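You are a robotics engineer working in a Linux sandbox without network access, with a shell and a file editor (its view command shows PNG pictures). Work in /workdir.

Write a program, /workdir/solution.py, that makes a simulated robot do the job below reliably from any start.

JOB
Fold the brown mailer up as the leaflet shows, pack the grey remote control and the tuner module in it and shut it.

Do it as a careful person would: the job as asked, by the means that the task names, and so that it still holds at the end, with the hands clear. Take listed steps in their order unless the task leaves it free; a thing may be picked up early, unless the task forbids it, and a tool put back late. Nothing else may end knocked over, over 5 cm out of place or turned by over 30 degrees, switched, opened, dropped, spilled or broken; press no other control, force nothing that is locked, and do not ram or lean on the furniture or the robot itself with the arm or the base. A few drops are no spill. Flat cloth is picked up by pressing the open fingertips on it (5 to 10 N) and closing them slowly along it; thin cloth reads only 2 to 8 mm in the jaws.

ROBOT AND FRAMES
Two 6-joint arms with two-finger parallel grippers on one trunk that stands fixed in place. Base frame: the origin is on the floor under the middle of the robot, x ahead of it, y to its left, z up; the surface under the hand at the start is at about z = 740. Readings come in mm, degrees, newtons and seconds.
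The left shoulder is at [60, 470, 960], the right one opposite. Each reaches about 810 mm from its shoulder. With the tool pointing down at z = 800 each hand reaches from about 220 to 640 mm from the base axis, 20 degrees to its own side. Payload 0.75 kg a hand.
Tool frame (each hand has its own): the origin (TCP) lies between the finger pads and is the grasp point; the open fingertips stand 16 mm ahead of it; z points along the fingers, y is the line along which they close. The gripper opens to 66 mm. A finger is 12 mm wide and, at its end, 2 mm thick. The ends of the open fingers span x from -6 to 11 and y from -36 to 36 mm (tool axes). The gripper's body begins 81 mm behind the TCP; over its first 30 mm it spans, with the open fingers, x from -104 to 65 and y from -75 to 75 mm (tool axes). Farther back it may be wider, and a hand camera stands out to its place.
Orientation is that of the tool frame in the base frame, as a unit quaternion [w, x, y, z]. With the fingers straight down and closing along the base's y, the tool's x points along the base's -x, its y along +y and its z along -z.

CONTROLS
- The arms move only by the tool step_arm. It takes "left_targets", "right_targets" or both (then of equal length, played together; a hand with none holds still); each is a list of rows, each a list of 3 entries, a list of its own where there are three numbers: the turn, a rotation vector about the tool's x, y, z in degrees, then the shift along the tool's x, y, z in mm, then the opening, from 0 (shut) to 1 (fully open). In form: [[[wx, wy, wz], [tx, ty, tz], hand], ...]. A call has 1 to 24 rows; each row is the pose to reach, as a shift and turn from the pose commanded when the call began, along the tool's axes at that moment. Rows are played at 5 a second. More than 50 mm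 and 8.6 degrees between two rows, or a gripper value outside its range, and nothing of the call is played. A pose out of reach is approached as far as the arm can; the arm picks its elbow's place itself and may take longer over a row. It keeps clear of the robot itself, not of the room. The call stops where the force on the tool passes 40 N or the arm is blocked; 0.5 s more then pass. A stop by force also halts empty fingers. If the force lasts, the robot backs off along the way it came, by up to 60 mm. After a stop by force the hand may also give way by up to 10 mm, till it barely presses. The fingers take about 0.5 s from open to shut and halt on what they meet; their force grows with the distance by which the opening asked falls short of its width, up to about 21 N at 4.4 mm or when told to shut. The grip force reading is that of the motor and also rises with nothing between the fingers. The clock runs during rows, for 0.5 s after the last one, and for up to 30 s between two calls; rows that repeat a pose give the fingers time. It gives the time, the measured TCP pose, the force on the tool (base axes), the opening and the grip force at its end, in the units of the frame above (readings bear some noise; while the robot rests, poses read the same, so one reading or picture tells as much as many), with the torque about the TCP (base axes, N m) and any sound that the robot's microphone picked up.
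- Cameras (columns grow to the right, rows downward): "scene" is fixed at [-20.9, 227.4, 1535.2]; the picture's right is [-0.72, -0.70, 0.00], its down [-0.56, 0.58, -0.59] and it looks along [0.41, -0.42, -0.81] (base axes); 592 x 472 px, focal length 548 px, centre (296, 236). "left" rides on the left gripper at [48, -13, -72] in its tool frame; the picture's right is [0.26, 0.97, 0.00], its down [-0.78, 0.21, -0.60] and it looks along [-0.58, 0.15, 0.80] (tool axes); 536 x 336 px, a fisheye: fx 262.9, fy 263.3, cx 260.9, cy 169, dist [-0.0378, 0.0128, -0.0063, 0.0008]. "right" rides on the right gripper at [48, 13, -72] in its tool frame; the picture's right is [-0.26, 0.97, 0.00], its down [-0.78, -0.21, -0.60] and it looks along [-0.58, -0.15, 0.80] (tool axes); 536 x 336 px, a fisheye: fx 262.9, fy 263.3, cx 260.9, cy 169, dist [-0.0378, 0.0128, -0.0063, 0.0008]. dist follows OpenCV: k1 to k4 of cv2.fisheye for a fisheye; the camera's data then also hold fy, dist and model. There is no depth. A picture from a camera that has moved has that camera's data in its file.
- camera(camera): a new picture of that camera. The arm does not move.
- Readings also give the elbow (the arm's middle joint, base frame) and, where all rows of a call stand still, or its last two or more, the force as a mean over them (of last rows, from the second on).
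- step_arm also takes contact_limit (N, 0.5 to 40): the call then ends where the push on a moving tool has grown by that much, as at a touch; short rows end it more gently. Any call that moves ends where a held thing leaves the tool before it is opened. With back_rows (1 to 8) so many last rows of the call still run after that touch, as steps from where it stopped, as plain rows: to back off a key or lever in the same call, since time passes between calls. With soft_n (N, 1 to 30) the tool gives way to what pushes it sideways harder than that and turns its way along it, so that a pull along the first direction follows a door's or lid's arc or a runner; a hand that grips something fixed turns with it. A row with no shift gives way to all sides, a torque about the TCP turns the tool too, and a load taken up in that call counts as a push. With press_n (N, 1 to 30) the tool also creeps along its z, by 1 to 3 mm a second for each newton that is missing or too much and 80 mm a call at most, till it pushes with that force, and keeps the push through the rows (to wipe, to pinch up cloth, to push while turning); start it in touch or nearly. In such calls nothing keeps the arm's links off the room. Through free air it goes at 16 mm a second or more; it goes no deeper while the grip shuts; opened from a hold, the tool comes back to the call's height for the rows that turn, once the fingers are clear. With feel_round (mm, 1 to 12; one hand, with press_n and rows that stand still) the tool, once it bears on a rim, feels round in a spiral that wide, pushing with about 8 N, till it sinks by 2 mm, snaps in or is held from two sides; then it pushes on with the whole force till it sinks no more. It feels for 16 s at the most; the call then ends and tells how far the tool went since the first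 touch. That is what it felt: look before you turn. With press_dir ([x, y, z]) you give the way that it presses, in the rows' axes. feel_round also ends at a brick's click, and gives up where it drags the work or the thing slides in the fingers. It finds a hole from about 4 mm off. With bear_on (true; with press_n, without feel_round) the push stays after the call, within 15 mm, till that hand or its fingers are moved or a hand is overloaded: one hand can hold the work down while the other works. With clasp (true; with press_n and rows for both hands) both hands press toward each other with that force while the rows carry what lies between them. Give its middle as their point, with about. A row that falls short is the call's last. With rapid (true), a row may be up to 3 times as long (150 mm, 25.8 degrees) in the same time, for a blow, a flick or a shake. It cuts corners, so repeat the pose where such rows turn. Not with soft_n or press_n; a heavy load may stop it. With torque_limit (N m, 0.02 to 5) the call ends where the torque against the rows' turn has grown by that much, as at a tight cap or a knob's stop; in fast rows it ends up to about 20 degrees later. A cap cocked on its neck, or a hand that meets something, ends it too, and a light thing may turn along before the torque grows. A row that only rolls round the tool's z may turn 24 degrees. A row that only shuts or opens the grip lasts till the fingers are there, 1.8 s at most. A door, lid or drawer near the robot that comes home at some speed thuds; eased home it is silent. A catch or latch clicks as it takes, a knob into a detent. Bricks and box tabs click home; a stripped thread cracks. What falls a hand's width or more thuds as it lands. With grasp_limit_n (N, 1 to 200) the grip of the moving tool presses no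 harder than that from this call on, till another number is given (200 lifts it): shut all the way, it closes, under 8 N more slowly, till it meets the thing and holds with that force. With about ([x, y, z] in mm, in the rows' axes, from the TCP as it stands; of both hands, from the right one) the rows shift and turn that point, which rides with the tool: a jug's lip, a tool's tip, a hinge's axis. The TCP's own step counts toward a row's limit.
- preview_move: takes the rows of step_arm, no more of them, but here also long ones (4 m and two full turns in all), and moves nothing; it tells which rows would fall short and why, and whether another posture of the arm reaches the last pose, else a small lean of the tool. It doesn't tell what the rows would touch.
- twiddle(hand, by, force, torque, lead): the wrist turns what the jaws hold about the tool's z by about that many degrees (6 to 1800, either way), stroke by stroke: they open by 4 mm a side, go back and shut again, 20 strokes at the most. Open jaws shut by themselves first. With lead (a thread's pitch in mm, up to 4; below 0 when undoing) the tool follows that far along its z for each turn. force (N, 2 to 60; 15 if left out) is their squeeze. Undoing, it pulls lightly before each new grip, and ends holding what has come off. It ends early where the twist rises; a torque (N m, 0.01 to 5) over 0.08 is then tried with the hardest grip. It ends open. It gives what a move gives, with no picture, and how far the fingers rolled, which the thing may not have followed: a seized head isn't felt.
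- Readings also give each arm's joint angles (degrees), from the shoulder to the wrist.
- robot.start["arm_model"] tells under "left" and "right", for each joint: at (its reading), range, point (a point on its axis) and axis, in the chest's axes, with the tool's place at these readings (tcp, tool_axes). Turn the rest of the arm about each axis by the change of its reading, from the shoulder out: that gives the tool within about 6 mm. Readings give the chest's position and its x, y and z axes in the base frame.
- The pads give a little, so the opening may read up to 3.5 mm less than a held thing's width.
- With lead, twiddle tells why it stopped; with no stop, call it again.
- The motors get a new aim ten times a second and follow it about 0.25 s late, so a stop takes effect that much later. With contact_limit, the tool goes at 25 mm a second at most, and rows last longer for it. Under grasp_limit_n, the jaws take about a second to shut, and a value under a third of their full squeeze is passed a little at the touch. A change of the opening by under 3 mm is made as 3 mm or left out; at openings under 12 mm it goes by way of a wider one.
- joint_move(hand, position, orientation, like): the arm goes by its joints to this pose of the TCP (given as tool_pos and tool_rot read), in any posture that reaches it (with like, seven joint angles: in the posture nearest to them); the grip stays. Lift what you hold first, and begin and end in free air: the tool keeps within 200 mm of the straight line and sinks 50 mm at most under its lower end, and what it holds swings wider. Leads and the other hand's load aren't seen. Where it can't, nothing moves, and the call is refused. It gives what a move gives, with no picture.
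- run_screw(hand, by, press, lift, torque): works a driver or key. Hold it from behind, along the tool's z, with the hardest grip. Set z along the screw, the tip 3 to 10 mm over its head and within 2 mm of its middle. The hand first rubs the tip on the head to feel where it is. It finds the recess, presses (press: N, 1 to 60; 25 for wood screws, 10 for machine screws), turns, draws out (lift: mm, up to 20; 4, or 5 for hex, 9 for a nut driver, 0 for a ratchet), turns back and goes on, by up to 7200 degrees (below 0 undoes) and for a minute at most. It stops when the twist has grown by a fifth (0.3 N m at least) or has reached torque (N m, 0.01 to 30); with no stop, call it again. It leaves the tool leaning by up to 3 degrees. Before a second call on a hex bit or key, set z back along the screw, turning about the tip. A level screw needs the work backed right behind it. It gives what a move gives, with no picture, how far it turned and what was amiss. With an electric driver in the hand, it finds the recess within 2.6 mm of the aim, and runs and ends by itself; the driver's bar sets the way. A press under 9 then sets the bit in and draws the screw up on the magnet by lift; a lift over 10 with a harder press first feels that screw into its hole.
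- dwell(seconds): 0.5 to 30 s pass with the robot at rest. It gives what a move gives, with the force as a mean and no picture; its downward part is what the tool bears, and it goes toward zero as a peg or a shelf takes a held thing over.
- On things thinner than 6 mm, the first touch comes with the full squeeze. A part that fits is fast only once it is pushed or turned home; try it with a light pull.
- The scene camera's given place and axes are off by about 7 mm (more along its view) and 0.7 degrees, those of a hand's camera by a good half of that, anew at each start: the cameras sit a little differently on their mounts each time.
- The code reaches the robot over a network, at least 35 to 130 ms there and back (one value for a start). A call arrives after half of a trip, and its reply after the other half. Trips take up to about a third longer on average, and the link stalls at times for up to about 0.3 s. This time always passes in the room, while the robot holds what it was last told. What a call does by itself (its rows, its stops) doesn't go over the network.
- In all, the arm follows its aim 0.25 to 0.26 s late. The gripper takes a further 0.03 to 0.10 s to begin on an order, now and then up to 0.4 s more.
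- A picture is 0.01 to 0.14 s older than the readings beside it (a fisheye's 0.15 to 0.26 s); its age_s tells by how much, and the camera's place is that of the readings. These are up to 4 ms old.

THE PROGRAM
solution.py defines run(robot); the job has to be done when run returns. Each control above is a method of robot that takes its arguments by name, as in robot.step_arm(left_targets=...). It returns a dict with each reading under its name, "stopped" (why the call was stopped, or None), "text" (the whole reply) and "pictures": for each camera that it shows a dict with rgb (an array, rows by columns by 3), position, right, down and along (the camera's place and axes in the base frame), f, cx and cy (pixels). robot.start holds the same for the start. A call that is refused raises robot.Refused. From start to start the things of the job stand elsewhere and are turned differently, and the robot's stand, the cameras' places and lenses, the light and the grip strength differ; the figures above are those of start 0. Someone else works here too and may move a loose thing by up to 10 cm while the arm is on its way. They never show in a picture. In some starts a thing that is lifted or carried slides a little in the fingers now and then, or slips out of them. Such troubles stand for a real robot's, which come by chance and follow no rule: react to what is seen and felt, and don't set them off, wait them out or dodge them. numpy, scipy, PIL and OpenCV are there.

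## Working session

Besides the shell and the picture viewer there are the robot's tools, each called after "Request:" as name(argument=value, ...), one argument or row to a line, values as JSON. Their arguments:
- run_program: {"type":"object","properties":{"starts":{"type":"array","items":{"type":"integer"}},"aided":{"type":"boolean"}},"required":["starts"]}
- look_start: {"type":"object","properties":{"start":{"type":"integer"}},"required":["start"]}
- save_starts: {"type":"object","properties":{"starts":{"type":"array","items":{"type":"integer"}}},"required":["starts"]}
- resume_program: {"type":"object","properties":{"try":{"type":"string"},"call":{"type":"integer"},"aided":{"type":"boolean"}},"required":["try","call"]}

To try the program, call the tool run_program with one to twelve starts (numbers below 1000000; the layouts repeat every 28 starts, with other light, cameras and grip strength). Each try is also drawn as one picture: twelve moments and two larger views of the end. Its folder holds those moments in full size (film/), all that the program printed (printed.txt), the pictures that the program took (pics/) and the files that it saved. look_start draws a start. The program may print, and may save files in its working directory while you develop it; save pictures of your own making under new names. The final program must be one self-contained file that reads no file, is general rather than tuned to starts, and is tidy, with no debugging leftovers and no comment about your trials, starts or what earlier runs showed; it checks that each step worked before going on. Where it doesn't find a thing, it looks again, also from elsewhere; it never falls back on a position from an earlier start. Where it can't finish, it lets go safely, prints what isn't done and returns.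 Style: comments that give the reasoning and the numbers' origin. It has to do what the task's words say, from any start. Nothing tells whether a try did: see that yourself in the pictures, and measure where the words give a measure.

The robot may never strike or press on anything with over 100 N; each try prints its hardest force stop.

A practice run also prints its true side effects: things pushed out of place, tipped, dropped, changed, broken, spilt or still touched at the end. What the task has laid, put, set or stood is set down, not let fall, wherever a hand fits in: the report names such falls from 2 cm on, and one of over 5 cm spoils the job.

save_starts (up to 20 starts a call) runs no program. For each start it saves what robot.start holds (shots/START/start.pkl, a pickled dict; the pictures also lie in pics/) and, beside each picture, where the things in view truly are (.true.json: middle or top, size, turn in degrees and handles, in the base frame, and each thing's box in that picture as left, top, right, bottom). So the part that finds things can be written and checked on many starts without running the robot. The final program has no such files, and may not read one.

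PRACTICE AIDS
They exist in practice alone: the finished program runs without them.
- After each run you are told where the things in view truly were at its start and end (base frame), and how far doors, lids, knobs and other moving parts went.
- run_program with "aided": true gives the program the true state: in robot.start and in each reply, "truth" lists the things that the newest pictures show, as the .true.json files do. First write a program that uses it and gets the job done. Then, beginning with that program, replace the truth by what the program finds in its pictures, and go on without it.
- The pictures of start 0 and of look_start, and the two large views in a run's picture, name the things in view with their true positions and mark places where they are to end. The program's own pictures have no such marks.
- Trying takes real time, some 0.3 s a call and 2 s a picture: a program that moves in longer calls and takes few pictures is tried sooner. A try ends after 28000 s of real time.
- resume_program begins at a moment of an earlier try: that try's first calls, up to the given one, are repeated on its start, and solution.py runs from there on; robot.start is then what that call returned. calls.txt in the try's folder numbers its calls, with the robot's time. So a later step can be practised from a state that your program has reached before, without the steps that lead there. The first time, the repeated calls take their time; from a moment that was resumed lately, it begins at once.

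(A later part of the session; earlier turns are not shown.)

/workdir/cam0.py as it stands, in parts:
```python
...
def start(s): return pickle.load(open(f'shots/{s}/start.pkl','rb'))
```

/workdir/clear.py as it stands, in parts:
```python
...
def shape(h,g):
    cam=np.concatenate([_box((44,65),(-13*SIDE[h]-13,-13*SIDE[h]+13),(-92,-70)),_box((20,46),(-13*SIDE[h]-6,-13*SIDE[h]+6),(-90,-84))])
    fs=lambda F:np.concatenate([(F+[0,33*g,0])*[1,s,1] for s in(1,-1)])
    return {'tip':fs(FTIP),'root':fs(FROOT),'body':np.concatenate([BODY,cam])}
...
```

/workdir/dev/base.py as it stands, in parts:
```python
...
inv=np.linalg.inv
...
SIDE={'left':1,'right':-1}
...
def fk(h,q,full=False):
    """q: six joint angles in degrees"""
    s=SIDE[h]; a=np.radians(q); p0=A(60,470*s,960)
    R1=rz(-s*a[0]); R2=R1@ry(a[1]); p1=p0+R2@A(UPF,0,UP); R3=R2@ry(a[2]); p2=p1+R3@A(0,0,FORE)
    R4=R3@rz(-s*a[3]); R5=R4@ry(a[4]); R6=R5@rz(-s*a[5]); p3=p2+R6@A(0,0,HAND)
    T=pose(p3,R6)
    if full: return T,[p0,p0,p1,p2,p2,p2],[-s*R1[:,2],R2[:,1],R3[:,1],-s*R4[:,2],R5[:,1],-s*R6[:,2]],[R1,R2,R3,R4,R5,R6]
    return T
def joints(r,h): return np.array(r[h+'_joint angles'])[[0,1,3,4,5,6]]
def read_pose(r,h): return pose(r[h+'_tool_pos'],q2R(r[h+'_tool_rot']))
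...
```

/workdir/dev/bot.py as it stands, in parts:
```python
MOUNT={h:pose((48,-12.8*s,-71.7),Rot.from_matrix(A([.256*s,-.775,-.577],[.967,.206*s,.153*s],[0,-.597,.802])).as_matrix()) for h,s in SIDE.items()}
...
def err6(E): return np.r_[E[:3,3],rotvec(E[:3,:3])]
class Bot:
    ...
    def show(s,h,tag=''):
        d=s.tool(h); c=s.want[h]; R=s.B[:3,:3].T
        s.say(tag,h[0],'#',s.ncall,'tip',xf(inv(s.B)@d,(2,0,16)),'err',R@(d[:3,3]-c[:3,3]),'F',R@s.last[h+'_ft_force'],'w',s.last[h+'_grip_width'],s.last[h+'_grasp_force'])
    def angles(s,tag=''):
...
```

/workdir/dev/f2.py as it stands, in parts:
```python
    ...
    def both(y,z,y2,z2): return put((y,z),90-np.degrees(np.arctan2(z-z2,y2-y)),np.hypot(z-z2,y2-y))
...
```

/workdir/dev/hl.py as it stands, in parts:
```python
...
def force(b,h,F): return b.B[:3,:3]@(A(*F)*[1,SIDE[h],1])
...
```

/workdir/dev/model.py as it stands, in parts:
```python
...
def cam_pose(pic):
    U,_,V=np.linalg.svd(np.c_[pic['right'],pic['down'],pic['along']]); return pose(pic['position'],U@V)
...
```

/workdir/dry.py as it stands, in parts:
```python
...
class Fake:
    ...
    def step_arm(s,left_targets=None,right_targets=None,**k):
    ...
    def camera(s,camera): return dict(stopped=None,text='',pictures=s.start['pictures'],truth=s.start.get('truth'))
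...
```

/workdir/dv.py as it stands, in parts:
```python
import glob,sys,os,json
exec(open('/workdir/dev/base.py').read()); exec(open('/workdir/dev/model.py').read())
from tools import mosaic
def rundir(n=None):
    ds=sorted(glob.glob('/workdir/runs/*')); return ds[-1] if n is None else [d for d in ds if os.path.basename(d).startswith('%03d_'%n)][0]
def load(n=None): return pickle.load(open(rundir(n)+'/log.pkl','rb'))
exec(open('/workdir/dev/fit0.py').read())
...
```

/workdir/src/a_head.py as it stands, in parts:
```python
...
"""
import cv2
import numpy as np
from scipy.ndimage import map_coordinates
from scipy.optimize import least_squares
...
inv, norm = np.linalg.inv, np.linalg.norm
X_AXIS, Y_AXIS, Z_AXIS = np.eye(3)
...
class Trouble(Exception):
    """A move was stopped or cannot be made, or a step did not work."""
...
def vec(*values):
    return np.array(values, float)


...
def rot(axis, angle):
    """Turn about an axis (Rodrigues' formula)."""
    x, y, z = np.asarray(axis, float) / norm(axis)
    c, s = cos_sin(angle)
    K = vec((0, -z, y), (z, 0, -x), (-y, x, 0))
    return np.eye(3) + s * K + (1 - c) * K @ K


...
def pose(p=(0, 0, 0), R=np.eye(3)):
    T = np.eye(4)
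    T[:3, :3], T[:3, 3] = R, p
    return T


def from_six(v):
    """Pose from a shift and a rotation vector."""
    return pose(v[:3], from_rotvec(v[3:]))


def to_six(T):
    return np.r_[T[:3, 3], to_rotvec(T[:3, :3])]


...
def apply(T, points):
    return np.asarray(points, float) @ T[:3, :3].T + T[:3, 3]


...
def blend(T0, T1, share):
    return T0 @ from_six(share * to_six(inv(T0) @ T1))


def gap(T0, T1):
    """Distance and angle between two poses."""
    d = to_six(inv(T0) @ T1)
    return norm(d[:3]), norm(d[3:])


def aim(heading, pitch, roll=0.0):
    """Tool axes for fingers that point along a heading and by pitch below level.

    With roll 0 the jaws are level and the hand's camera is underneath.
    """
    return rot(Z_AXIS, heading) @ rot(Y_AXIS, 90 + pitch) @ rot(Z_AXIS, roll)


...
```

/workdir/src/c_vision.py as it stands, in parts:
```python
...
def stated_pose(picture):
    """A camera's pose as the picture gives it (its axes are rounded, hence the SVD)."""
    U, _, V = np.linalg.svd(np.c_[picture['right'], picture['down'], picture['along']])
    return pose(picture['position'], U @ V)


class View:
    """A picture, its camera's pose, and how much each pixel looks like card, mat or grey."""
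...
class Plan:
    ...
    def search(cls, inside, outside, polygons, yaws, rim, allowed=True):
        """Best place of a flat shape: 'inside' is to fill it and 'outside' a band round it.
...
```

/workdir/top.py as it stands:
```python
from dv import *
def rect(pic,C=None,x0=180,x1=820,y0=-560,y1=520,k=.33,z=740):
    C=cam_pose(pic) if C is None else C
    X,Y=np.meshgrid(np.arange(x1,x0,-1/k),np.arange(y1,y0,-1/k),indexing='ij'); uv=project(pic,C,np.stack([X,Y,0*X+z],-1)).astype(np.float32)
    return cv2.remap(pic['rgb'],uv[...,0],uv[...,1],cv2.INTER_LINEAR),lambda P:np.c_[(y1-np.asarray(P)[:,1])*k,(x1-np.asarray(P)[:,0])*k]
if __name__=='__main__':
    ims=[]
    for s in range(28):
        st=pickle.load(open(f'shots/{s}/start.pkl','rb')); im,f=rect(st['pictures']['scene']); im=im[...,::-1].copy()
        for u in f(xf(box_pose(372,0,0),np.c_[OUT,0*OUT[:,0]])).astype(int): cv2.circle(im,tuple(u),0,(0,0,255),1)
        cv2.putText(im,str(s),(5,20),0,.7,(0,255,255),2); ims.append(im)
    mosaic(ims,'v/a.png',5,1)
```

```bash
cd /workdir && cat > /tmp/t2.py <<'E'
import sys; sys.path.insert(0,'/workdir')
from dv import *
np.set_printoptions(precision=1,suppress=True,linewidth=200)
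w=[]
for s in range(40):
    st=pickle.load(open(f'/workdir/shots/{s}/start.pkl','rb'))
    w.append([np.r_[abs(err6(inv(fk(h,joints(st,h)))@read_pose(st,h))).max(),read_pose(st,h)[:3,3],joints(st,h)[4]] for h in SIDE])
w=np.array(w); print(w.min(0),w.max(0))
for d in sorted(glob.glob('/workdir/runs/0[5-7]*')):
    try: L=pickle.load(open(d+'/log.pkl','rb'))
    except Exception: continue
    for i,e in enumerate(L):
        if e['kind']=='move' and e['r'].get('stopped') and 'left the' in e['r']['stopped']:
            print(d[-11:],e['ncall'])
            M=[x for x in L if x['kind']=='move']; k=[x['ncall'] for x in M].index(e['ncall'])
            for x in M[max(k-1,0):k+3]+M[-1:]:
                print('   ',x['ncall'],*[(h[0],x['tool'][h][:3,3]-x['want'][h][:3,3],np.array(x['r'][h+'_ft_force'])) for h in SIDE])
E
python3 /tmp/t2.py | sed 's/array//g' | head -60
```

```text
[[   0.1  266.9   -2.2  944.1   72.6]
 [   0.1  263.4 -401.8  967.7   73.6]] [[   0.7  459.6  764.7 1072.7  110.8]
 [   0.7  453.1  -56.2 1073.1  101.1]]
051_start10 205
    204 ('l', ([-0.5,  0.4,  1.7]), ([-0.7,  2.1, 21.2])) ('r', ([-0. ,  0.1, -2.6]), ([ 5.3,  9.9, -4.4]))
    205 ('l', ([0., 0., 0.]), ([-1.1,  1.9,  3.1])) ('r', ([0., 0., 0.]), ([-2.2, -0.9, -0.3]))
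    206 ('l', ([-0.6, -0.8,  0.3]), ([-0.4,  1. ,  2.3])) ('r', ([-1.5,  0.8, -1.7]), ([ 5.5, 10.4, -4.1]))
    207 ('l', ([-0.6, -0.9,  0.4]), ([-0.6,  0.4,  2.2])) ('r', ([-0.8,  0. , -2.1]), ([ 4. ,  7.6, -4.3]))
    214 ('l', ([-0.6, -0.8,  0.4]), ([-1. ,  1.5,  2.1])) ('r', ([-0.4, -3.5, -3.8]), ([-1.2, -1.2,  1.9]))
053_start10 200
    198 ('l', ([-0.9, -0. ,  1.6]), ([ 0.1,  1.3, 19.3])) ('r', ([ 0.2,  1. , -0.2]), ([-2.3, -6.7,  6.1]))
    200 ('l', ([0., 0., 0.]), ([-1. ,  1.8,  3. ])) ('r', ([0., 0., 0.]), ([-1.2, -2.1,  0.8]))
    202 ('l', ([0.1, 0. , 0.1]), ([-0.4,  1.8,  1.8])) ('r', ([-0. , -0.1, -0.3]), ([-2.9, -3.8,  4.6]))
    203 ('l', ([0.3, 0. , 0.3]), ([-0.4,  0.9,  1.5])) ('r', ([-0.1, -0.1, -2.2]), ([ 5.3,  9. , -4. ]))
    209 ('l', ([-1.1, -1.1,  0.3]), ([-0.8, -0.7,  1.5])) ('r', ([-1.2, -2.2, -2.7]), ([ 0.3,  0. , -3.5]))
053_start10 204
    203 ('l', ([0.3, 0. , 0.3]), ([-0.4,  0.9,  1.5])) ('r', ([-0.1, -0.1, -2.2]), ([ 5.3,  9. , -4. ]))
    204 ('l', ([0., 0., 0.]), ([-1.6,  1.1,  1.5])) ('r', ([0., 0., 0.]), ([-1. , -1.9,  0.1]))
    205 ('l', ([-0.4, -0.6,  0. ]), ([-0.5,  0.7,  1.6])) ('r', ([-0.6, -0. , -1.9]), ([4.1, 8.8, 0.3]))
    207 ('l', ([-0.4, -0.7,  0.1]), ([-0.5, -0.4,  0.9])) ('r', ([-0.6,  0.1, -1.7]), ([ 5.5,  8.8, -2.5]))
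    209 ('l', ([-1.1, -1.1,  0.3]), ([-0.8, -0.7,  1.5])) ('r', ([-1.2, -2.2, -2.7]), ([ 0.3,  0. , -3.5]))
054_start10 198
    196 ('l', ([-1.3, -0.1,  1.6]), ([-0.3,  0.9, 18.8])) ('r', ([-4.1,  3. , -2.1]), ([-1.5, -3.9,  8.6]))
    198 ('l', ([0., 0., 0.]), ([-1.2,  1.9,  3.7])) ('r', ([0., 0., 0.]), ([ 0.6, -0.5,  1.9]))
    200 ('l', ([0.6, 0.5, 0.1]), ([-1.1, -0.4,  2.2])) ('r', ([-6.2,  1.6, -4.9]), ([-3.6, -6.1,  5.5]))
    202 ('l', ([0.6, 0.5, 0.1]), ([ 0.7, -0.4,  1.4])) ('r', ([-6.4,  1.3, -4.8]), ([-4.5, -7.6,  4.9]))
    211 ('l', ([-0.4, -0.4,  0.1]), ([ 0. , -1.1,  1.7])) ('r', ([-1.1, -1.7, -3.7]), ([-0.4, -0.2, -4.2]))
054_start10 206
    205 ('l', ([ 0.4, -0.1,  0.4]), ([ 0.5, -0.8,  1.3])) ('r', ([-0.4,  1.5, -1.7]), ([ 3.2,  6.7, -0.7]))
    206 ('l', ([0., 0., 0.]), ([-0.8, -0.5,  1.5])) ('r', ([0., 0., 0.]), ([2.4, 2.8, 0.6]))
    207 ('l', ([-0.5, -0.5,  0. ]), ([ 1. , -0.8,  0.9])) ('r', ([-0.2, -0.2, -0.1]), ([-2.2, -1.3, -0.3]))
    209 ('l', ([-0.5, -0.4,  0.1]), ([ 0.1, -1. ,  1.8])) ('r', ([-0.3, -0.2, -0.2]), ([ 1.3,  3.2, -0.9]))
    211 ('l', ([-0.4, -0.4,  0.1]), ([ 0. , -1.1,  1.7])) ('r', ([-1.1, -1.7, -3.7]), ([-0.4, -0.2, -4.2]))
059_start10 245
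    244 ('l', ([ 0.8,  3.2, -1.7]), ([-0.8,  4.1,  7.2])) ('r', ([-1.6, -1.6, -0.4]), ([-0.2, -2.1, 17.8]))
    245 ('l', ([0., 0., 0.]), ([-1.6,  3.3,  0.4])) ('r', ([0., 0., 0.]), ([-1.4,  0. ,  1.3]))
    246 ('l', ([-1.3,  1. , -0.8]), ([-4.7,  7.2,  7.9])) ('r', ([ 0., -0.,  0.]), ([ 0. ,  0.4, -0.2]))
    247 ('l', ([ 0.6,  1.4, -0.5]), ([-4.7,  8.3,  3.4])) ('r', ([ 0.7, -0.7,  0. ]), ([ 0.1, -0.2,  1.1]))
    254 ('l', ([-1.6,  1.2, -4.7]), ([ 0.4, -1.7, -4.8])) ('r', ([-0.1,  1. ,  0.6]), ([-0.2, -0.8,  1.8]))
074_start10 366
    364 ('l', ([-2.9, -0.8, -3.8]), ([ 3.6, -1.8, -3.6])) ('r', ([ 3.1, -2.2, -3.1]), ([-8.2, -7.1,  3.3]))
    366 ('l', ([0., 0., 0.]), ([-3.8,  2.6,  1.4])) ('r', ([0., 0., 0.]), ([1.2, 2.2, 1.6]))
    368 ('l', ([ 0.1, -0.2,  0.1]), ([-2.8,  1.4,  0.8])) ('r', ([-2.7,  0.8,  0.8]), ([6.1, 6.2, 1.1]))
    370 ('l', ([ 0.1, -0.2,  0.3]), ([-2.3,  1.3,  0. ])) ('r', ([-2.1,  1.5,  2.9]), ([0.5, 1.1, 6.2]))
    386 ('l', ([-2.6,  1.3, -1.7]), ([ 5. , -2.2,  0.8])) ('r', ([-0.6, -1.5, -0. ]), ([ 6.9,  2.8, -0.8]))
075_start10 367
    365 ('l', ([-2.9,  1.4, -4. ]), ([ 3.9, -1.5, -4.1])) ('r', ([ 1.3,  0. , -1.3]), ([-10.1,  -7.4,   5.2]))
    367 ('l', ([0., 0., 0.]), ([ 0.1, -0.8, -0.9])) ('r', ([0., 0., 0.]), ([0.5, 0.5, 0.7]))
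    369 ('l', ([ 0. , -0. , -0.1]), ([0.2, 0.6, 0.4])) ('r', ([-6.2,  3. , -1.3]), ([3.4, 6.4, 0.6]))
    371 ('l', ([-0.1, -0.1, -0.1]), ([ 1.1, -0.1,  0.2])) ('r', ([-5. ,  3.1,  1.8]), ([-0.1,  2.5,  3.4]))
    383 ('l', ([-1.7,  0.9,  1.4]), ([ 6.7, -2.6,  0.9])) ('r', ([-0.7, -1.3,  1.4]), ([6. , 2.5, 0.1]))
076_start10 360
    358 ('l', ([-1. ,  1.3,  1.8]), ([ 2.4, -0.5, -1.1])) ('r', ([ 0.5, -2.5, -3.5]), ([-8.2, -6.3,  2.6]))
    360 ('l', ([0., 0., 0.]), ([-0.9,  0.6, -1.4])) ('r', ([0., 0., 0.]), ([2.9, 0.7, 1.3]))
    362 ('l', ([0. , 0. , 0.1]), ([-0.7,  1.2, -1.6])) ('r', ([1.8, 1.5, 5.8]), ([5.4, 7.4, 2.3]))
    364 ('l', ([0. , 0. , 0.1]), ([-1.1,  1.1, -0.8])) ('r', ([-0.7,  2.4,  4.8]), ([2.5, 0.7, 5.6]))
    376 ('l', ([-0. , -0. ,  0.3]), ([-0.1,  0.6,  0.5])) ('r', ([-0.6,  1.2,  1.3]), ([5. , 3.9, 0.6]))
```

```bash
cd /workdir && cat > /tmp/t3.py <<'E'
import sys; sys.path.insert(0,'/workdir')
from dv import *
for n in (44,45,47,62,66,67,71):
    S=pickle.load(open(rundir(n)+'/states.pkl','rb'))
    for k,v in S.items(): print(n,k,v['ncall'],' '.join(f'{a}={round(b)}' for a,b in v['tang'].items() if abs(b)>1),np.round(v['tB'][:2,3]),round(np.degrees(np.arctan2(v['tB'][1,0],v['tB'][0,0])),1),[v['last'][h+'_grip_width'] for h in SIDE])
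E
python3 /tmp/t3.py; cut -c1-130 runs/045_start10/say.txt | head -24;  cut -c1-130 runs/047_start10/say.txt; cut -c1-130 runs/062_start10/say.txt | head -64
```

```text
44 ears 122 fearL=85 innerL=19 fearR=85 bearL=87 bearR=87 [375.  -3.] 0.0 [0.0, 52.9]
44 prep 132 fearL=85 innerL=19 fearR=85 innerR=21 bearL=87 bearR=87 [376.  -2.] 0.0 [0.0, 65.8]
44 lifted 140 fearL=85 innerL=19 fearR=85 innerR=21 back=10 bearL=87 bearR=87 [371.  -4.] -3.0 [0.0, 20.2]
44 front 160 fearL=84 innerL=19 fearR=84 innerR=20 back=15 bearL=87 bearR=87 [405.  -4.] 13.0 [0.0, 0.0]
44 jig 172 fearL=87 innerL=19 fearR=84 innerR=20 back=14 bearL=87 bearR=87 [404.  -6.] 13.0 [25.2, 19.9]
45 lifted 148 fearL=85 innerL=19 fearR=85 innerR=21 front=20 back=12 bearL=87 bearR=87 [371.  -4.] -3.0 [0.0, 20.2]
45 front 161 fearL=85 innerL=19 fearR=85 innerR=21 front=79 back=12 bearL=87 bearR=87 [383.  -7.] 3.0 [0.0, 6.2]
45 jig 173 fearL=83 outerL=2 innerL=19 fearR=84 innerR=21 front=90 back=12 bearL=86 bearR=87 [375. -14.] -4.0 [25.8, 19.9]
47 jig 173 fearL=74 outerL=2 innerL=19 fearR=84 innerR=21 front=88 back=12 bearL=86 bearR=87 [377. -15.] -4.0 [26.0, 20.2]
47 lid 181 fearL=76 outerL=2 innerL=19 fearR=84 innerR=21 front=88 back=86 lid=9 bearL=86 bearR=87 [379. -15.] -3.0 [25.8, 66.1]
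47 both 186 fearL=89 outerL=2 innerL=19 fearR=84 innerR=21 front=88 back=87 lid=1 bearL=91 bearR=87 tuck=1 [381. -13.] -2.0 [2.2, 66.1]
47 rolled 205 fearL=89 innerL=19 fearR=90 outerR=90 topR=34 innerR=129 front=87 back=84 lid=1 bearL=92 bearR=90 tuck=1 [382. -12.] -2.0 [2.2, 18.8]
62 pinched 250 fearL=90 outerL=90 topL=79 innerL=101 fearR=90 outerR=90 topR=85 innerR=96 front=87 back=87 bearL=90 bearR=90 tuck=1 [385. -13.] -3.0 [8.7, 9.5]
62 clicked 255 fearL=90 outerL=90 topL=81 innerL=98 fearR=90 outerR=90 topR=85 innerR=96 front=89 back=89 bearL=90 bearR=90 tuck=1 [385. -13.] -3.0 [25.8, 9.5]
62 seated 260 fearL=90 outerL=90 topL=95 innerL=86 fearR=90 outerR=90 topR=85 innerR=96 front=89 back=89 bearL=90 bearR=90 tuck=1 [385. -13.] -3.0 [0.0, 9.5]
62 free 266 fearL=90 outerL=90 topL=94 innerL=86 fearR=90 outerR=90 topR=84 innerR=95 front=89 back=89 bearL=90 bearR=90 [387.  -6.] -3.0 [0.0, 29.4]
66 tuner 288 fearL=90 outerL=90 topL=94 innerL=86 fearR=90 outerR=90 topR=84 innerR=95 front=89 back=89 lid=-2 bearL=90 bearR=90 [389.  -8.] -3.0 [0.0, 29.4]
66 packed 304 fearL=90 outerL=90 topL=94 innerL=86 fearR=90 outerR=90 topR=84 innerR=96 front=90 back=89 lid=-1 bearL=90 bearR=90 [391.  -7.] -3.0 [0.0, 50.4]
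67 tuck 319 fearL=90 outerL=90 topL=94 innerL=86 fearR=90 outerR=90 topR=84 innerR=96 front=90 back=90 bearL=90 bearR=90 tuck=53 wingR=-1 [396.  -7.] -3.0 [2.2, 26.0]
67 wingR 329 fearL=90 outerL=90 topL=94 innerL=86 fearR=90 outerR=90 topR=84 innerR=96 front=90 back=90 lid=-1 bearL=90 bearR=90 tuck=53 wingR=92 [396.  -6.] -3.0 [2.2, 65.5]
67 wings 347 fearL=90 outerL=90 topL=93 innerL=86 fearR=90 outerR=90 topR=84 innerR=96 front=90 back=90 bearL=90 wingL=92 bearR=90 tuck=53 wingR=88 [401.  -9.] -5.0 [66.1, 2.2]
71 nudged 358 fearL=90 outerL=90 topL=93 innerL=86 fearR=90 outerR=90 topR=84 innerR=96 front=90 back=90 bearL=90 wingL=92 bearR=90 tuck=53 wingR=92 [364.   9.] 3.0 [0.0, 0.0]
71 tucked 376 fearL=90 outerL=90 topL=93 innerL=86 fearR=90 outerR=90 topR=84 innerR=96 front=90 back=90 lid=70 bearL=90 wingL=92 bearR=90 tuck=112 wingR=92 [369.  10.] 6.0 [0.0, 48.7]
71 shut 382 fearL=90 outerL=90 topL=93 innerL=86 fearR=90 outerR=90 topR=84 innerR=96 front=88 back=90 lid=70 bearL=90 wingL=92 bearR=90 tuck=101 wingR=92 [346.  23.] 6.0 [0.0, 66.1]
pinch r #135 tip [89.8 88.2 25.2] F [2 1 6] w 2.2 fearL=85 innerL=19 fearR=85 innerR=21 bearL=87 bearR=90 B [376.  -2.] 0
lift 27 r #136 tip [77.2 93.2 33.5] F [10 10 -5] w 2.2 back=15 lid=-1 B [372.  -3.] -2
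lift 54 r #137 tip [59.3 94.7 42.8] F [3 0 2] w 2.2 back=38 bearR=89 B [371.  -4.] -3
back r #138 tip [71.6 95.5 36.4] F [-3 -6 -2] w 2.2 back=18 B [371.  -4.] -3
lifted r #140 tip [ 70.4  94.1 105.7] F [ 0  0 -4] w 20.2 back=12 bearR=87 B [370.  -4.] -3
pinch r #143 tip [-81.6  89.9  30.1] F [1 4 4] w 2.0 fearR=90 B [370.  -4.] -3
lift 27 r #144 tip [-71.4  89.5  36.4] F [-6 -8  1] w 2.0 fearR=91 front=19 B [371.  -4.] -3
lift 54 r #145 tip [-54.2  88.9  39. ] F [-9 -9  5] w 2.2 fearR=92 front=46 B [371.  -4.] -3
back r #146 tip [-66.9  88.6  37.7] F [1 4 0] w 2.2 front=26 B [371.  -4.] -3
lifted r #148 tip [-64.2  90.5 105.9] F [ 0  0 -5] w 20.2 fearR=85 front=20 B [371.  -4.] -3
MARK lifted call 148
hold l #153 tip [20.7 42.   3.9] F [-1  1 20] w 0.0  B [373.  -5.] -3
 under r #156 tip [-114.    44.6    1.7] F [-4 -6  2] w 66.1  B [373.  -6.] -3
 30 r #157 tip [-104.9   45.7   17.5] F [-5  0 -5] w 66.1 front=36 B [374.  -6.] -3
 60 r #158 tip [-82.8  44.1  34.7] F [ 1 11 -3] w 66.1 front=62 B [375.  -6.] -1
 90 r #159 tip [-56.   46.1  42.2] F [-1  5 -3] w 66.1 front=86 B [379.  -8.] 1
front r #161 tip [-56.7  44.3  32.9] F [ 8 10  0] w 6.2 outerL=1 front=79 lid=0 B [383.  -7.] 3
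MARK front call 161
alone r #163 tip [-55.9  43.   34.8] F [4 6 0] w 2.2 outerL=0 front=86 bearL=86 B [377. -11.] -2
above l #167 tip [27.4 90.6 13.8] F [-3  4  6] w 26.0 fearL=84 front=87 B [376. -12.] -3
jig l #170 tip [28.9 90.5  6.6] F [ 2 -2 22] w 26.0 fearL=83 outerL=2 front=90 B [375. -14.] -4
away r #173 tip [-63.6  37.4 101.7] F [ 1 -1 -5] w 19.9 fearR=84 B [375. -14.] -4
MARK jig call 173
under r #176 tip [255.6  62.4  18.1] F [-8 -5  4] w 66.1 fearL=82 tuck=-1 B [375. -14.] -4
alone r #163 tip [-55.9  42.6  34.9] F [4 6 0] w 2.2 fearL=85 innerL=19 fearR=85 innerR=21 front=86 back=12 bearL=86 bearR=87 B [3
above l #167 tip [23.6 90.  13.9] F [-3  4  5] w 26.0 fearL=77 outerL=1 front=87 B [376. -13.] -4
jig l #170 tip [23.1 90.6  6.9] F [ 0  3 25] w 26.0 fearL=74 outerL=2 front=89 B [377. -15.] -4
away r #173 tip [-63.7  37.3 101.9] F [ 0  1 -4] w 20.2 fearR=84 front=88 B [377. -15.] -4
MARK jig call 173
under r #176 tip [255.8  62.3  19.1] F [-10  -5   4] w 66.1 tuck=-1 B [377. -15.] -4
lid 42 r #177 tip [223.7  53.6 116.4] F [11  5 -5] w 66.1 fearL=76 outerL=1 back=32 lid=7 tuck=0 B [380. -14.] -3
lid 73 r #178 tip [138.7  55.8 190.1] F [ 9  5 -4] w 66.1 outerL=2 back=62 lid=10 tuck=1 B [380. -14.] -3
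lid 96 r #179 tip [ 56.4  55.1 209.3] F [ 7  5 -2] w 66.1 back=86 lid=9 B [379. -15.] -3
lid l #181 tip [18.9 94.5  6.8] F [ 0  2 24] w 25.8  B [379. -15.] -3
MARK lid call 181
shut l #182 tip [19.1 93.8  7.6] F [-2  1 20] w 2.2 fearL=89 back=87 bearL=91 B [382. -13.] -1
away r #186 tip [ 60.4  98.6 191.5] F [ 5  5 -3] w 66.1 lid=1 B [381. -13.] -2
MARK both call 186
under r #189 tip [-22.  170.8  34. ] F [-1 -3 -5] w 0.0 fearL=90 outerR=8 topR=12 innerR=49 front=87 back=85 bearL=92 B [383. -12.
 30 r #190 tip [-21.1 150.6  58.1] F [ 1 -3 -1] w 0.0 outerR=35 topR=7 innerR=33 B [383. -12.] -1
 60 r #191 tip [-23.4 112.6  79.7] F [-4 -6  1] w 0.0 fearR=87 outerR=71 topR=4 innerR=28 back=84 bearL=91 B [383. -12.] -1
 93 r #192 tip [-20.8  68.7  77.8] F [-5 -9  4] w 0.0 fearR=91 outerR=90 topR=30 innerR=46 bearL=92 bearR=91 B [383. -11.] -1
 behind r #193 tip [-24.5  56.8  85.6] F [0 1 3] w 66.1 outerL=1 fearR=88 outerR=81 topR=28 innerR=52 bearR=88 B [382. -12.] -2
 170 r #195 tip [-24.   54.   76.8] F [-5 -7  4] w 45.1 fearR=90 outerR=90 innerR=53 bearR=90 B [382. -12.] -2
 186 r #197 tip [-23.1  51.   66.6] F [-4 -5  4] w 48.2 topR=33 innerR=63 B [382. -12.] -2
 206 r #199 tip [-23.1  53.1  53.9] F [-4 -4  4] w 42.6 topR=34 innerR=83 B [382. -12.] -2
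 221 r #201 tip [-22.5  57.   45.2] F [-4 -5  4] w 37.0 topR=33 innerR=98 B [382. -12.] -2
 242 r #203 tip [-21.4  64.9  33.4] F [-3 -6  3] w 28.3 fearR=89 outerR=88 topR=32 innerR=118 bearR=89 B [382. -12.] -2
 260 r #205 tip [-21.7  73.1  28.7] F [-3 -7  6] w 18.8 fearL=89 fearR=90 outerR=90 topR=34 innerR=129 bearR=90 B [382. -12.] -2
MARK rolled call 205
shut r #207 tip [-21.5  93.6  26.4] F [-3 -4  4] w 10.9 topR=51 innerR=124 B [382. -12.] -2
open r #209 tip [-21.8 104.8  25.6] F [-2 -1  3] w 33.6 outerR=89 topR=41 innerR=120 bearR=89 B [382. -12.] -2
 open l #242 tip [-21.3  82.8  77.5] F [ 5 -4  1] w 26.9 fearL=90 outerL=90 topL=18 innerL=42 fearR=90 outerR=90 topR=85 innerR=96
 [79. 66.] 0.0 l #243 tip [-21.   78.   69.2] F [-4  5  7] w 29.4 topL=44 innerL=47 back=87 B [386. -13.] -3
 [75. 56.] 0.4 l #244 tip [-20.9  72.6  59.1] F [-2  5  6] w 29.7 topL=74 innerL=46 B [386. -13.] -3
 [68. 40.] 1.1 l #245 tip [-22.3  66.6  41.1] F [-4  7  3] w 30.0 fearL=89 outerL=88 topL=95 innerL=45 front=87 bearL=89 B [386. -
 [65. 29.] 2.1 l #246 tip [-20.9  66.4  31. ] F [-5  8  5] w 30.5 outerL=89 topL=98 innerL=52 B [386. -13.] -3
 [73.  28.5] 6.2 l #247 tip [-20.6  72.2  28.7] F [-4  8  4] w 24.1 fearL=90 outerL=90 innerL=60 bearL=91 B [386. -13.] -3
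 [80.  30.5] 9.3 l #248 tip [-20.3  78.   31.3] F [ 3 -7  0] w 18.2 fearL=89 outerL=89 topL=83 innerL=83 bearL=89 B [386. -13.] -3
 [87. 33.] 9.7 l #249 tip [-20.7  84.7  32.9] F [  8 -10  -4] w 10.1 fearL=90 outerL=90 topL=69 innerL=110 bearL=90 B [386. -13.] 
shut 17.1 l #250 tip [-21.6  97.   31.4] F [-2  5  2] w 8.7 topL=79 innerL=101 B [385. -13.] -3
MARK pinched call 250
SOUND heard click, click
TEXT ['heard: click, click']
slide 10.9 l #251 tip [-24.6  97.   21.8] F [ 3  0 13] w 9.0 topL=81 innerL=100 front=89 back=88 B [385. -13.] -3
slide 11.0 l #252 tip [-26.   96.9  14. ] F [ 3 -3 12] w 9.0  B [385. -13.] -3
open l #253 tip [-30.8 110.    9.7] F [ 1  0 -3] w 26.0 innerL=98 B [385. -13.] -3
up l #255 tip [-29.3 106.5  71.4] F [ 0 -1 -4] w 25.8 back=89 B [385. -13.] -3
MARK clicked call 255
over l #257 tip [-23.4  90.5  67.8] F [1 0 3] w 0.0  B [385. -13.] -3
pressed l #258 tip [-23.9  90.5  64.1] F [ 5 -3 27] w 0.0 topL=95 innerL=86 B [385. -13.] -3
up l #260 tip [-24.2  91.4  88.6] F [ 1  0 -5] w 0.0  B [385. -13.] -3
MARK seated call 260
free r #264 tip [-13.   74.1 108.5] F [-1 -1 -6] w 29.4 topL=94 topR=84 innerR=95 lid=-1 tuck=0 B [387.  -6.] -3
MARK free call 266
```

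```bash
cd /workdir && python3 - <<'E'
s=open('src/a_head.py').read()
s=s.replace('import cv2\nimport numpy as np\n','import re\nfrom collections import namedtuple\n\nimport cv2\nimport numpy as np\n')
open('src/a_head.py','w').write(s)
E
cat > src/d_arms.py <<'E'

# ---------------------------------------------------------------------------------------- arms

# The links after each of the six moving joints, from the robot's arm model, and the joints' ranges
# (the wrist is kept on one side of straight, so that it never has to flip).
LINKS = vec((0, 0, 0), (59.4, 0, 299.9), (0, 0, 300), (0, 0, 0), (0, 0, 0), (0, 0, 199.8))
JOINT_MIN, JOINT_MAX = vec(-175, -104, 2, -175, 6, -175), vec(175, 70, 178, 175, 126, 175)
# Identified for these arms: degrees by which friction makes a joint trail its command, and
# N m per degree with which it pulls toward it.
JOINT_LAG = vec(.22, .6, .35, .15, .25, .15)
JOINT_STIFFNESS = vec(.75, 4.7, 4, .19, .7, .19)
# Likely sizes of the errors in the readings: joint zeros, the shoulder's place and tilt, the
# camera's place and tilt on the hand, and each joint's sag in degrees per N m.
ERROR_SIZES = vec(.7, .7, .7, 3, 3, 3, 8, 8, 8, .6, .6, .6, 3, 3, 6, .4, .4, .4, .01, .1, .15, .6, .4, .01)
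OPEN = 66.0
TIP = vec(2, 0, 16.5)           # where the shut fingertips meet, in the tool's axes
# Corners of a finger up to its widest part; y is counted outward from its pad.
FINGER = vec(*[(x, y, z) for xs, ys, z in (((-3, 8), (0, 2), 16.5), ((-17, 19), (4, 20), -20),
                                           ((-25, 26), (6, 25), -42)) for x in xs for y in ys])

# What a hand is to do: its true pose, its opening (0 to 1) and the force that it is to exert.
Row = namedtuple('Row', 'pose grip force', defaults=(np.zeros(3),))
# A row as the motors get it: the joint angles, their lead over friction, and the pose to command.
Order = namedtuple('Order', 'row joints lead command')


def joint_margin(q):
    return -180.0 if q is None else float(min((q - JOINT_MIN).min(), (JOINT_MAX - q).min()))


class Arm:
    """One arm: its kinematics, the errors of its readings, and its last order."""

    def __init__(self, name, sign, reply):
        self.name, self.sign = name, sign
        self.mirror = np.diag((1.0, sign, 1.0))
        self.shoulder = vec(60, 470 * sign, 960)
        self.axes = [-sign * Z_AXIS, Y_AXIS, Y_AXIS, -sign * Z_AXIS, Y_AXIS, -sign * Z_AXIS]
        camera_axes = vec((.256 * sign, -.775, -.577), (.967, .206 * sign, .153 * sign), (0, -.597, .802))
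        self.mount = pose((48, -12.8 * sign, -71.7), Rotation.from_matrix(camera_axes).as_matrix())
        self.errors = np.zeros(len(ERROR_SIZES))
        self.read(reply)
        self.stand(self.width / OPEN)

    def read(self, reply):
        self.joints = np.delete(reply[f'{self.name}_joint angles'], 2)      # the third is fixed
        turn = Rotation.from_quat(np.roll(reply[f'{self.name}_tool_rot'], -1))
        self.reading = pose(reply[f'{self.name}_tool_pos'], turn.as_matrix())
        self.width = reply[f'{self.name}_grip_width']

    def stand(self, grip):
        """At the start and after a stop, the robot's command is the pose that it reads."""
        self.order = Order(Row(self.tool(), min(grip, 1.0)), self.joints, np.zeros(6), self.reading)

    @property
    def row(self):
        return self.order.row

    def chain(self, q):
        """The tool's pose at these joint angles, and a point on and the way of each joint's axis."""
        p, R, points, axes = self.shoulder, np.eye(3), [], []
        for angle, axis, link in zip(q, self.axes, LINKS):
            points.append(p)
            axes.append(R @ axis)
            R = R @ rot(axis, angle)
            p = p + R @ link
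        return pose(p, R), np.array(points), np.array(axes)

    def solve(self, T):
        """Joint angles for a pose as it would read, or None if it is too far away."""
        wrist = T[:3, 3] - T[:3, :3] @ LINKS[5] - self.shoulder
        upper, fore, offset = norm(LINKS[1]), norm(LINKS[2]), np.arctan2(LINKS[1][0], LINKS[1][2])
        c = (wrist @ wrist - upper ** 2 - fore ** 2) / (2 * upper * fore)
        if abs(c) > 1:
            return None
        bend = np.arccos(c)
        lift = np.arctan2(norm(wrist[:2]), wrist[2]) - np.arctan2(fore * np.sin(bend), upper + fore * c)
        swing = np.arctan2(wrist[1], wrist[0])
        M = (rot(Z_AXIS, np.degrees(swing)) @ rot(Y_AXIS, np.degrees(lift + bend))).T @ T[:3, :3]
        return np.degrees([-self.sign * swing, lift - offset, bend + offset,
                           -self.sign * np.arctan2(M[1, 2], M[0, 2]), np.arccos(M[2, 2].clip(-1, 1)),
                           -self.sign * np.arctan2(M[2, 1], -M[2, 0])])

    def weights(self, q):
        """N m that the upper arm, forearm and hand (0.8, 0.75 and 0.9 kg) put on each joint."""
        T, points, axes = self.chain(q)
        masses = ((1, .8, (points[1] + points[2]) / 2), (2, .75, .55 * points[2] + .45 * points[3]),
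                  (4, .9, points[3] + 90 * T[:3, 2]))
        return sum(kg * 9.81e-3 * np.cross(middle - points, axes)[:, 2] * (np.arange(6) <= last)
                   for last, kg, middle in masses)

    def true_pose(self, q, errors, weights):
        """Where the tool is when the joints read q."""
        shoulder = pose(self.shoulder) @ from_six(errors[6:12]) @ pose(-self.shoulder)
        return shoulder @ self.chain(q + errors[:6] + weights * errors[18:])[0]

    def pose_at(self, q):
        return self.true_pose(q, self.errors, self.weights(q))

    def tool(self):
        """Where the tool is now. The pose reading is finer than the joint readings."""
        q = self.solve(self.reading)
        return self.pose_at(self.joints if q is None else q)

    def joints_for(self, T):
        """Joint readings at which the tool truly has pose T, or None."""
        guess = T
        for _ in range(3):
            q = self.solve(guess)
            if q is None:
                return None
            guess = guess @ inv(self.pose_at(q)) @ T
        return self.solve(guess)

    def margin(self, T):
        """Degrees left to the nearest joint limit at pose T; negative if it is out of reach."""
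        return joint_margin(self.joints_for(T))

    def next_order(self, last, row):
        """The order that brings the tool from the last one to a row.

        The joints are springs, so the command has to lie beyond the wanted pose: by their friction
        in the way they last moved, and by as much as they give under the wanted force.
        """
        q = self.joints_for(row.pose)
        if joint_margin(q) < 1 or abs(q - last.joints).max() > 100:
            raise Trouble(f'the {self.name} hand cannot reach {row.pose[:3, 3].round()}')
        lead = np.clip(last.lead + 4 * (q - last.joints), -JOINT_LAG, JOINT_LAG)
        T, points, axes = self.chain(q)
        give = np.cross(axes, apply(T, TIP) - points) @ row.force / 1000 / JOINT_STIFFNESS
        return Order(row, q, lead, self.chain(q + lead + give)[0])

    def line(self, rows, mm=30, deg=6):
        """Rows in straight lines through the given ones, at most mm and deg apart."""
        path, start = [], self.row.pose
        for row in rows:
            distance, angle = gap(start, row.pose)
            n = int(max(distance / mm, angle / deg)) + 1
            path += [row._replace(pose=blend(start, row.pose, k / n)) for k in range(1, n + 1)]
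            start = row.pose
        return path

    def swing(self, row):
        """Rows to a far pose with all joints turning evenly, which keeps them within their ranges."""
        start, end = self.order.joints, self.joints_for(row.pose)
        if joint_margin(end) < 1:
            raise Trouble(f'the {self.name} hand cannot reach {row.pose[:3, 3].round()}')
        shares = np.linspace(0, 1, int(abs(end - start).max() / 3) + 2)
        poses = [self.pose_at(start + s * (end - start)) for s in shares]
        steps = np.cumsum([0] + [max(gap(a, b) / vec(30, 6)) + 1e-6 for a, b in zip(poses, poses[1:])])
        shares = np.interp(np.linspace(0, steps[-1], int(steps[-1]) + 2)[1:], steps, shares)
        return [row._replace(pose=self.pose_at(start + s * (end - start))) for s in shares]


class Rig:
    """Moves both arms and takes pictures."""

    def __init__(self, robot):
        self.robot = robot
        self.arms = self.left, self.right = Arm('left', 1, robot.start), Arm('right', -1, robot.start)
        self.clicks = 0

    def other(self, arm):
        return self.right if arm is self.left else self.left

    @staticmethod
    def orders_for(paths):
        """Orders for paths played together, with rows put in between where a step is too long."""
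        orders = {arm: [arm.order] for arm in paths}
        for i in range(max(map(len, paths.values()))):
            moves = {arm: (orders[arm][-1], arm.next_order(orders[arm][-1], path[min(i, len(path) - 1)]))
                     for arm, path in paths.items()}
            # The robot takes up to 50 mm and 8.6 degrees a row.
            n = 1 + int(max(max(*gap(a.command, b.command) / vec(42, 7.8), abs(b.joints - a.joints).max() / 14)
                            for a, b in moves.values()))
            for arm, (a, b) in moves.items():
                for share in np.arange(1, n) / n:
                    row = Row(blend(a.row.pose, b.row.pose, share), b.row.grip,
                              a.row.force + share * (b.row.force - a.row.force))
                    orders[arm].append(arm.next_order(orders[arm][-1], row))
                orders[arm].append(arm.next_order(orders[arm][-1], b.row) if n > 1 else b)
        return {arm: path[1:] for arm, path in orders.items()}

    def play(self, paths, carrying=False, **options):
        """Play rows for one hand or both. Nothing moves unless all of them are within reach."""
        orders = self.orders_for(paths)
        while all(orders.values()):
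            targets = {}
            for arm, path in orders.items():
                steps = [to_six(inv(arm.order.command) @ order.command).tolist() for order in path[:24]]
                targets[f'{arm.name}_targets'] = [[s[3:], s[:3], float(o.row.grip)] for s, o in zip(steps, path)]
            reply = self.robot.step_arm(**targets, **options)
            self.clicks += str(reply.get('heard')).count('click')
            for arm in self.arms:
                arm.read(reply)
            if reply['stopped']:
                orders = self.after_stop(reply['stopped'], orders, carrying)
                continue
            for arm, path in orders.items():
                arm.order, orders[arm] = path[:24][-1], path[24:]
            if any('out of reach' in key for key in reply):
                raise Trouble('the robot would not go all the way')

    def after_stop(self, why, orders, carrying):
        """Orders for the rest of a move that was cut short by card sliding out of the jaws.

        A stop also ends the other hand's push, so that is taken up again. Other stops are trouble.
        """
        number = re.search(r'row (\d+)', why)
        done = int(number[1]) if number else 1
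        rest = {arm: [order.row for order in orders.get(arm, [arm.order])] for arm in self.arms}
        rest = {arm: rows[min(done, len(rows)) - 1:] for arm, rows in rest.items()}
        for arm in self.arms:
            arm.stand(rest[arm][0].grip)
        if 'left the tool' not in why:
            raise Trouble(why)
        if carrying:
            raise Slipped(why)
        return self.orders_for(rest)

    def trace(self, arm, rows, **options):
        self.play({arm: list(rows)}, **options)

    def go(self, arm, *rows, mm=30, deg=6, wait=0, **options):
        """Straight lines through rows, then wait so many rows for the arm or the fingers."""
        self.trace(arm, arm.line(rows, mm, deg) + [rows[-1]] * wait, **options)

    def travel(self, arm, row, wait=0, **options):
        self.trace(arm, arm.swing(row) + [row] * wait, **options)

    def grip(self, arm, opening, **options):
        """Move only the fingers; three rows give them their half second."""
        self.trace(arm, [arm.row._replace(grip=opening)] * 3, **options)

    def press(self, arm, *forces):
        """Push down with these forces, one a row."""
        self.trace(arm, [arm.row._replace(force=-force * Z_AXIS) for force in forces])

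    def rise(self, arm, height, **options):
        self.go(arm, Row(pose(height * Z_AXIS) @ arm.row.pose, arm.row.grip), **options)

    def park(self, *arms):
        """Open hands, pointing down, high up and 330 mm to their own side."""
        self.play({arm: arm.swing(Row(pose((330, 330 * arm.sign, 1000), aim(-20 * arm.sign, 90)), 1.0))
                   for arm in arms})

    def look(self, arm=None):
        """A view from a hand's camera, or from the scene camera."""
        name = arm.name if arm else 'scene'
        picture = self.robot.camera(camera=name)['pictures'][name]
        if not arm:
            return View(picture, stated_pose(picture))
        arm.reading = stated_pose(picture) @ inv(arm.mount)
        mount = arm.mount @ from_six(arm.errors[12:18])
        fingers = [apply(inv(mount), (FINGER + (0, arm.width / 2, 0)) * (1, side, 1)) for side in (1, -1)]
        return View(picture, arm.tool() @ mount, fingers)
E
python3 - <<'E'
import pickle,numpy as np
L=pickle.load(open('/workdir/runs/047_start10/log.pkl','rb'))
e=[e for e in L if e['kind']=='pic'][0]; print(e['r'].keys()); p=e['r']['pictures'][e['cam']]; print({k:v for k,v in p.items() if k!='rgb'}); print(e['read'][e['cam']+'_tool_pos'],e['read'][e['cam']+'_tool_rot'])
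E
```

```text
dict_keys(['stopped', 'taken', 'truth', 'pictures'])
{'position': array([357.4,  76. , 843.5]), 'right': array([ 0.053 , -0.9796,  0.1938]), 'down': array([-0.9885, -0.0789, -0.1289]), 'along': array([ 0.1415, -0.1848, -0.9726]), 'f': 262.9, 'cx': 260.9, 'cy': 169.0, 'fy': 263.3, 'dist': array([-0.0378,  0.0128, -0.0063,  0.0008]), 'model': 'fisheye', 'age_s': 0.225}
[372.2, 59.8, 758.9] [0.03, 0.921, -0.059, 0.383]
```

```bash
cd /workdir && cat > /tmp/t4.py <<'E'
import sys; sys.path.insert(0,'/workdir')
from dv import *
np.set_printoptions(precision=2,suppress=True,linewidth=200)
w=[]
for s in range(40):
    st=pickle.load(open(f'/workdir/shots/{s}/start.pkl','rb'))
    w.append([np.r_[err6(inv(MOUNT[h])@inv(read_pose(st,h))@cam_pose(st['pictures'][h])),st['pictures'][h]['f'],st['pictures'][h]['rgb'].shape[:2],st['chest position']] for h in SIDE])
w=np.array(w); print(w.min(0),w.max(0),sep='\n')
E
python3 /tmp/t4.py; python3 top.py
```

```text
[[ -0.43  -1.7   -0.89  -0.09  -0.17  -0.11 262.9  336.   536.    -0.2   -0.2  959.7 ]
 [ -0.65  -0.95  -0.56  -0.07  -0.22  -0.18 262.9  336.   536.    -0.2   -0.2  959.7 ]]
[[  0.62   0.57   1.19   0.17   0.13   0.13 262.9  336.   536.     0.3    0.1  960.2 ]
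 [  0.75   0.43   0.57   0.19   0.11   0.16 262.9  336.   536.     0.3    0.1  960.2 ]]
```

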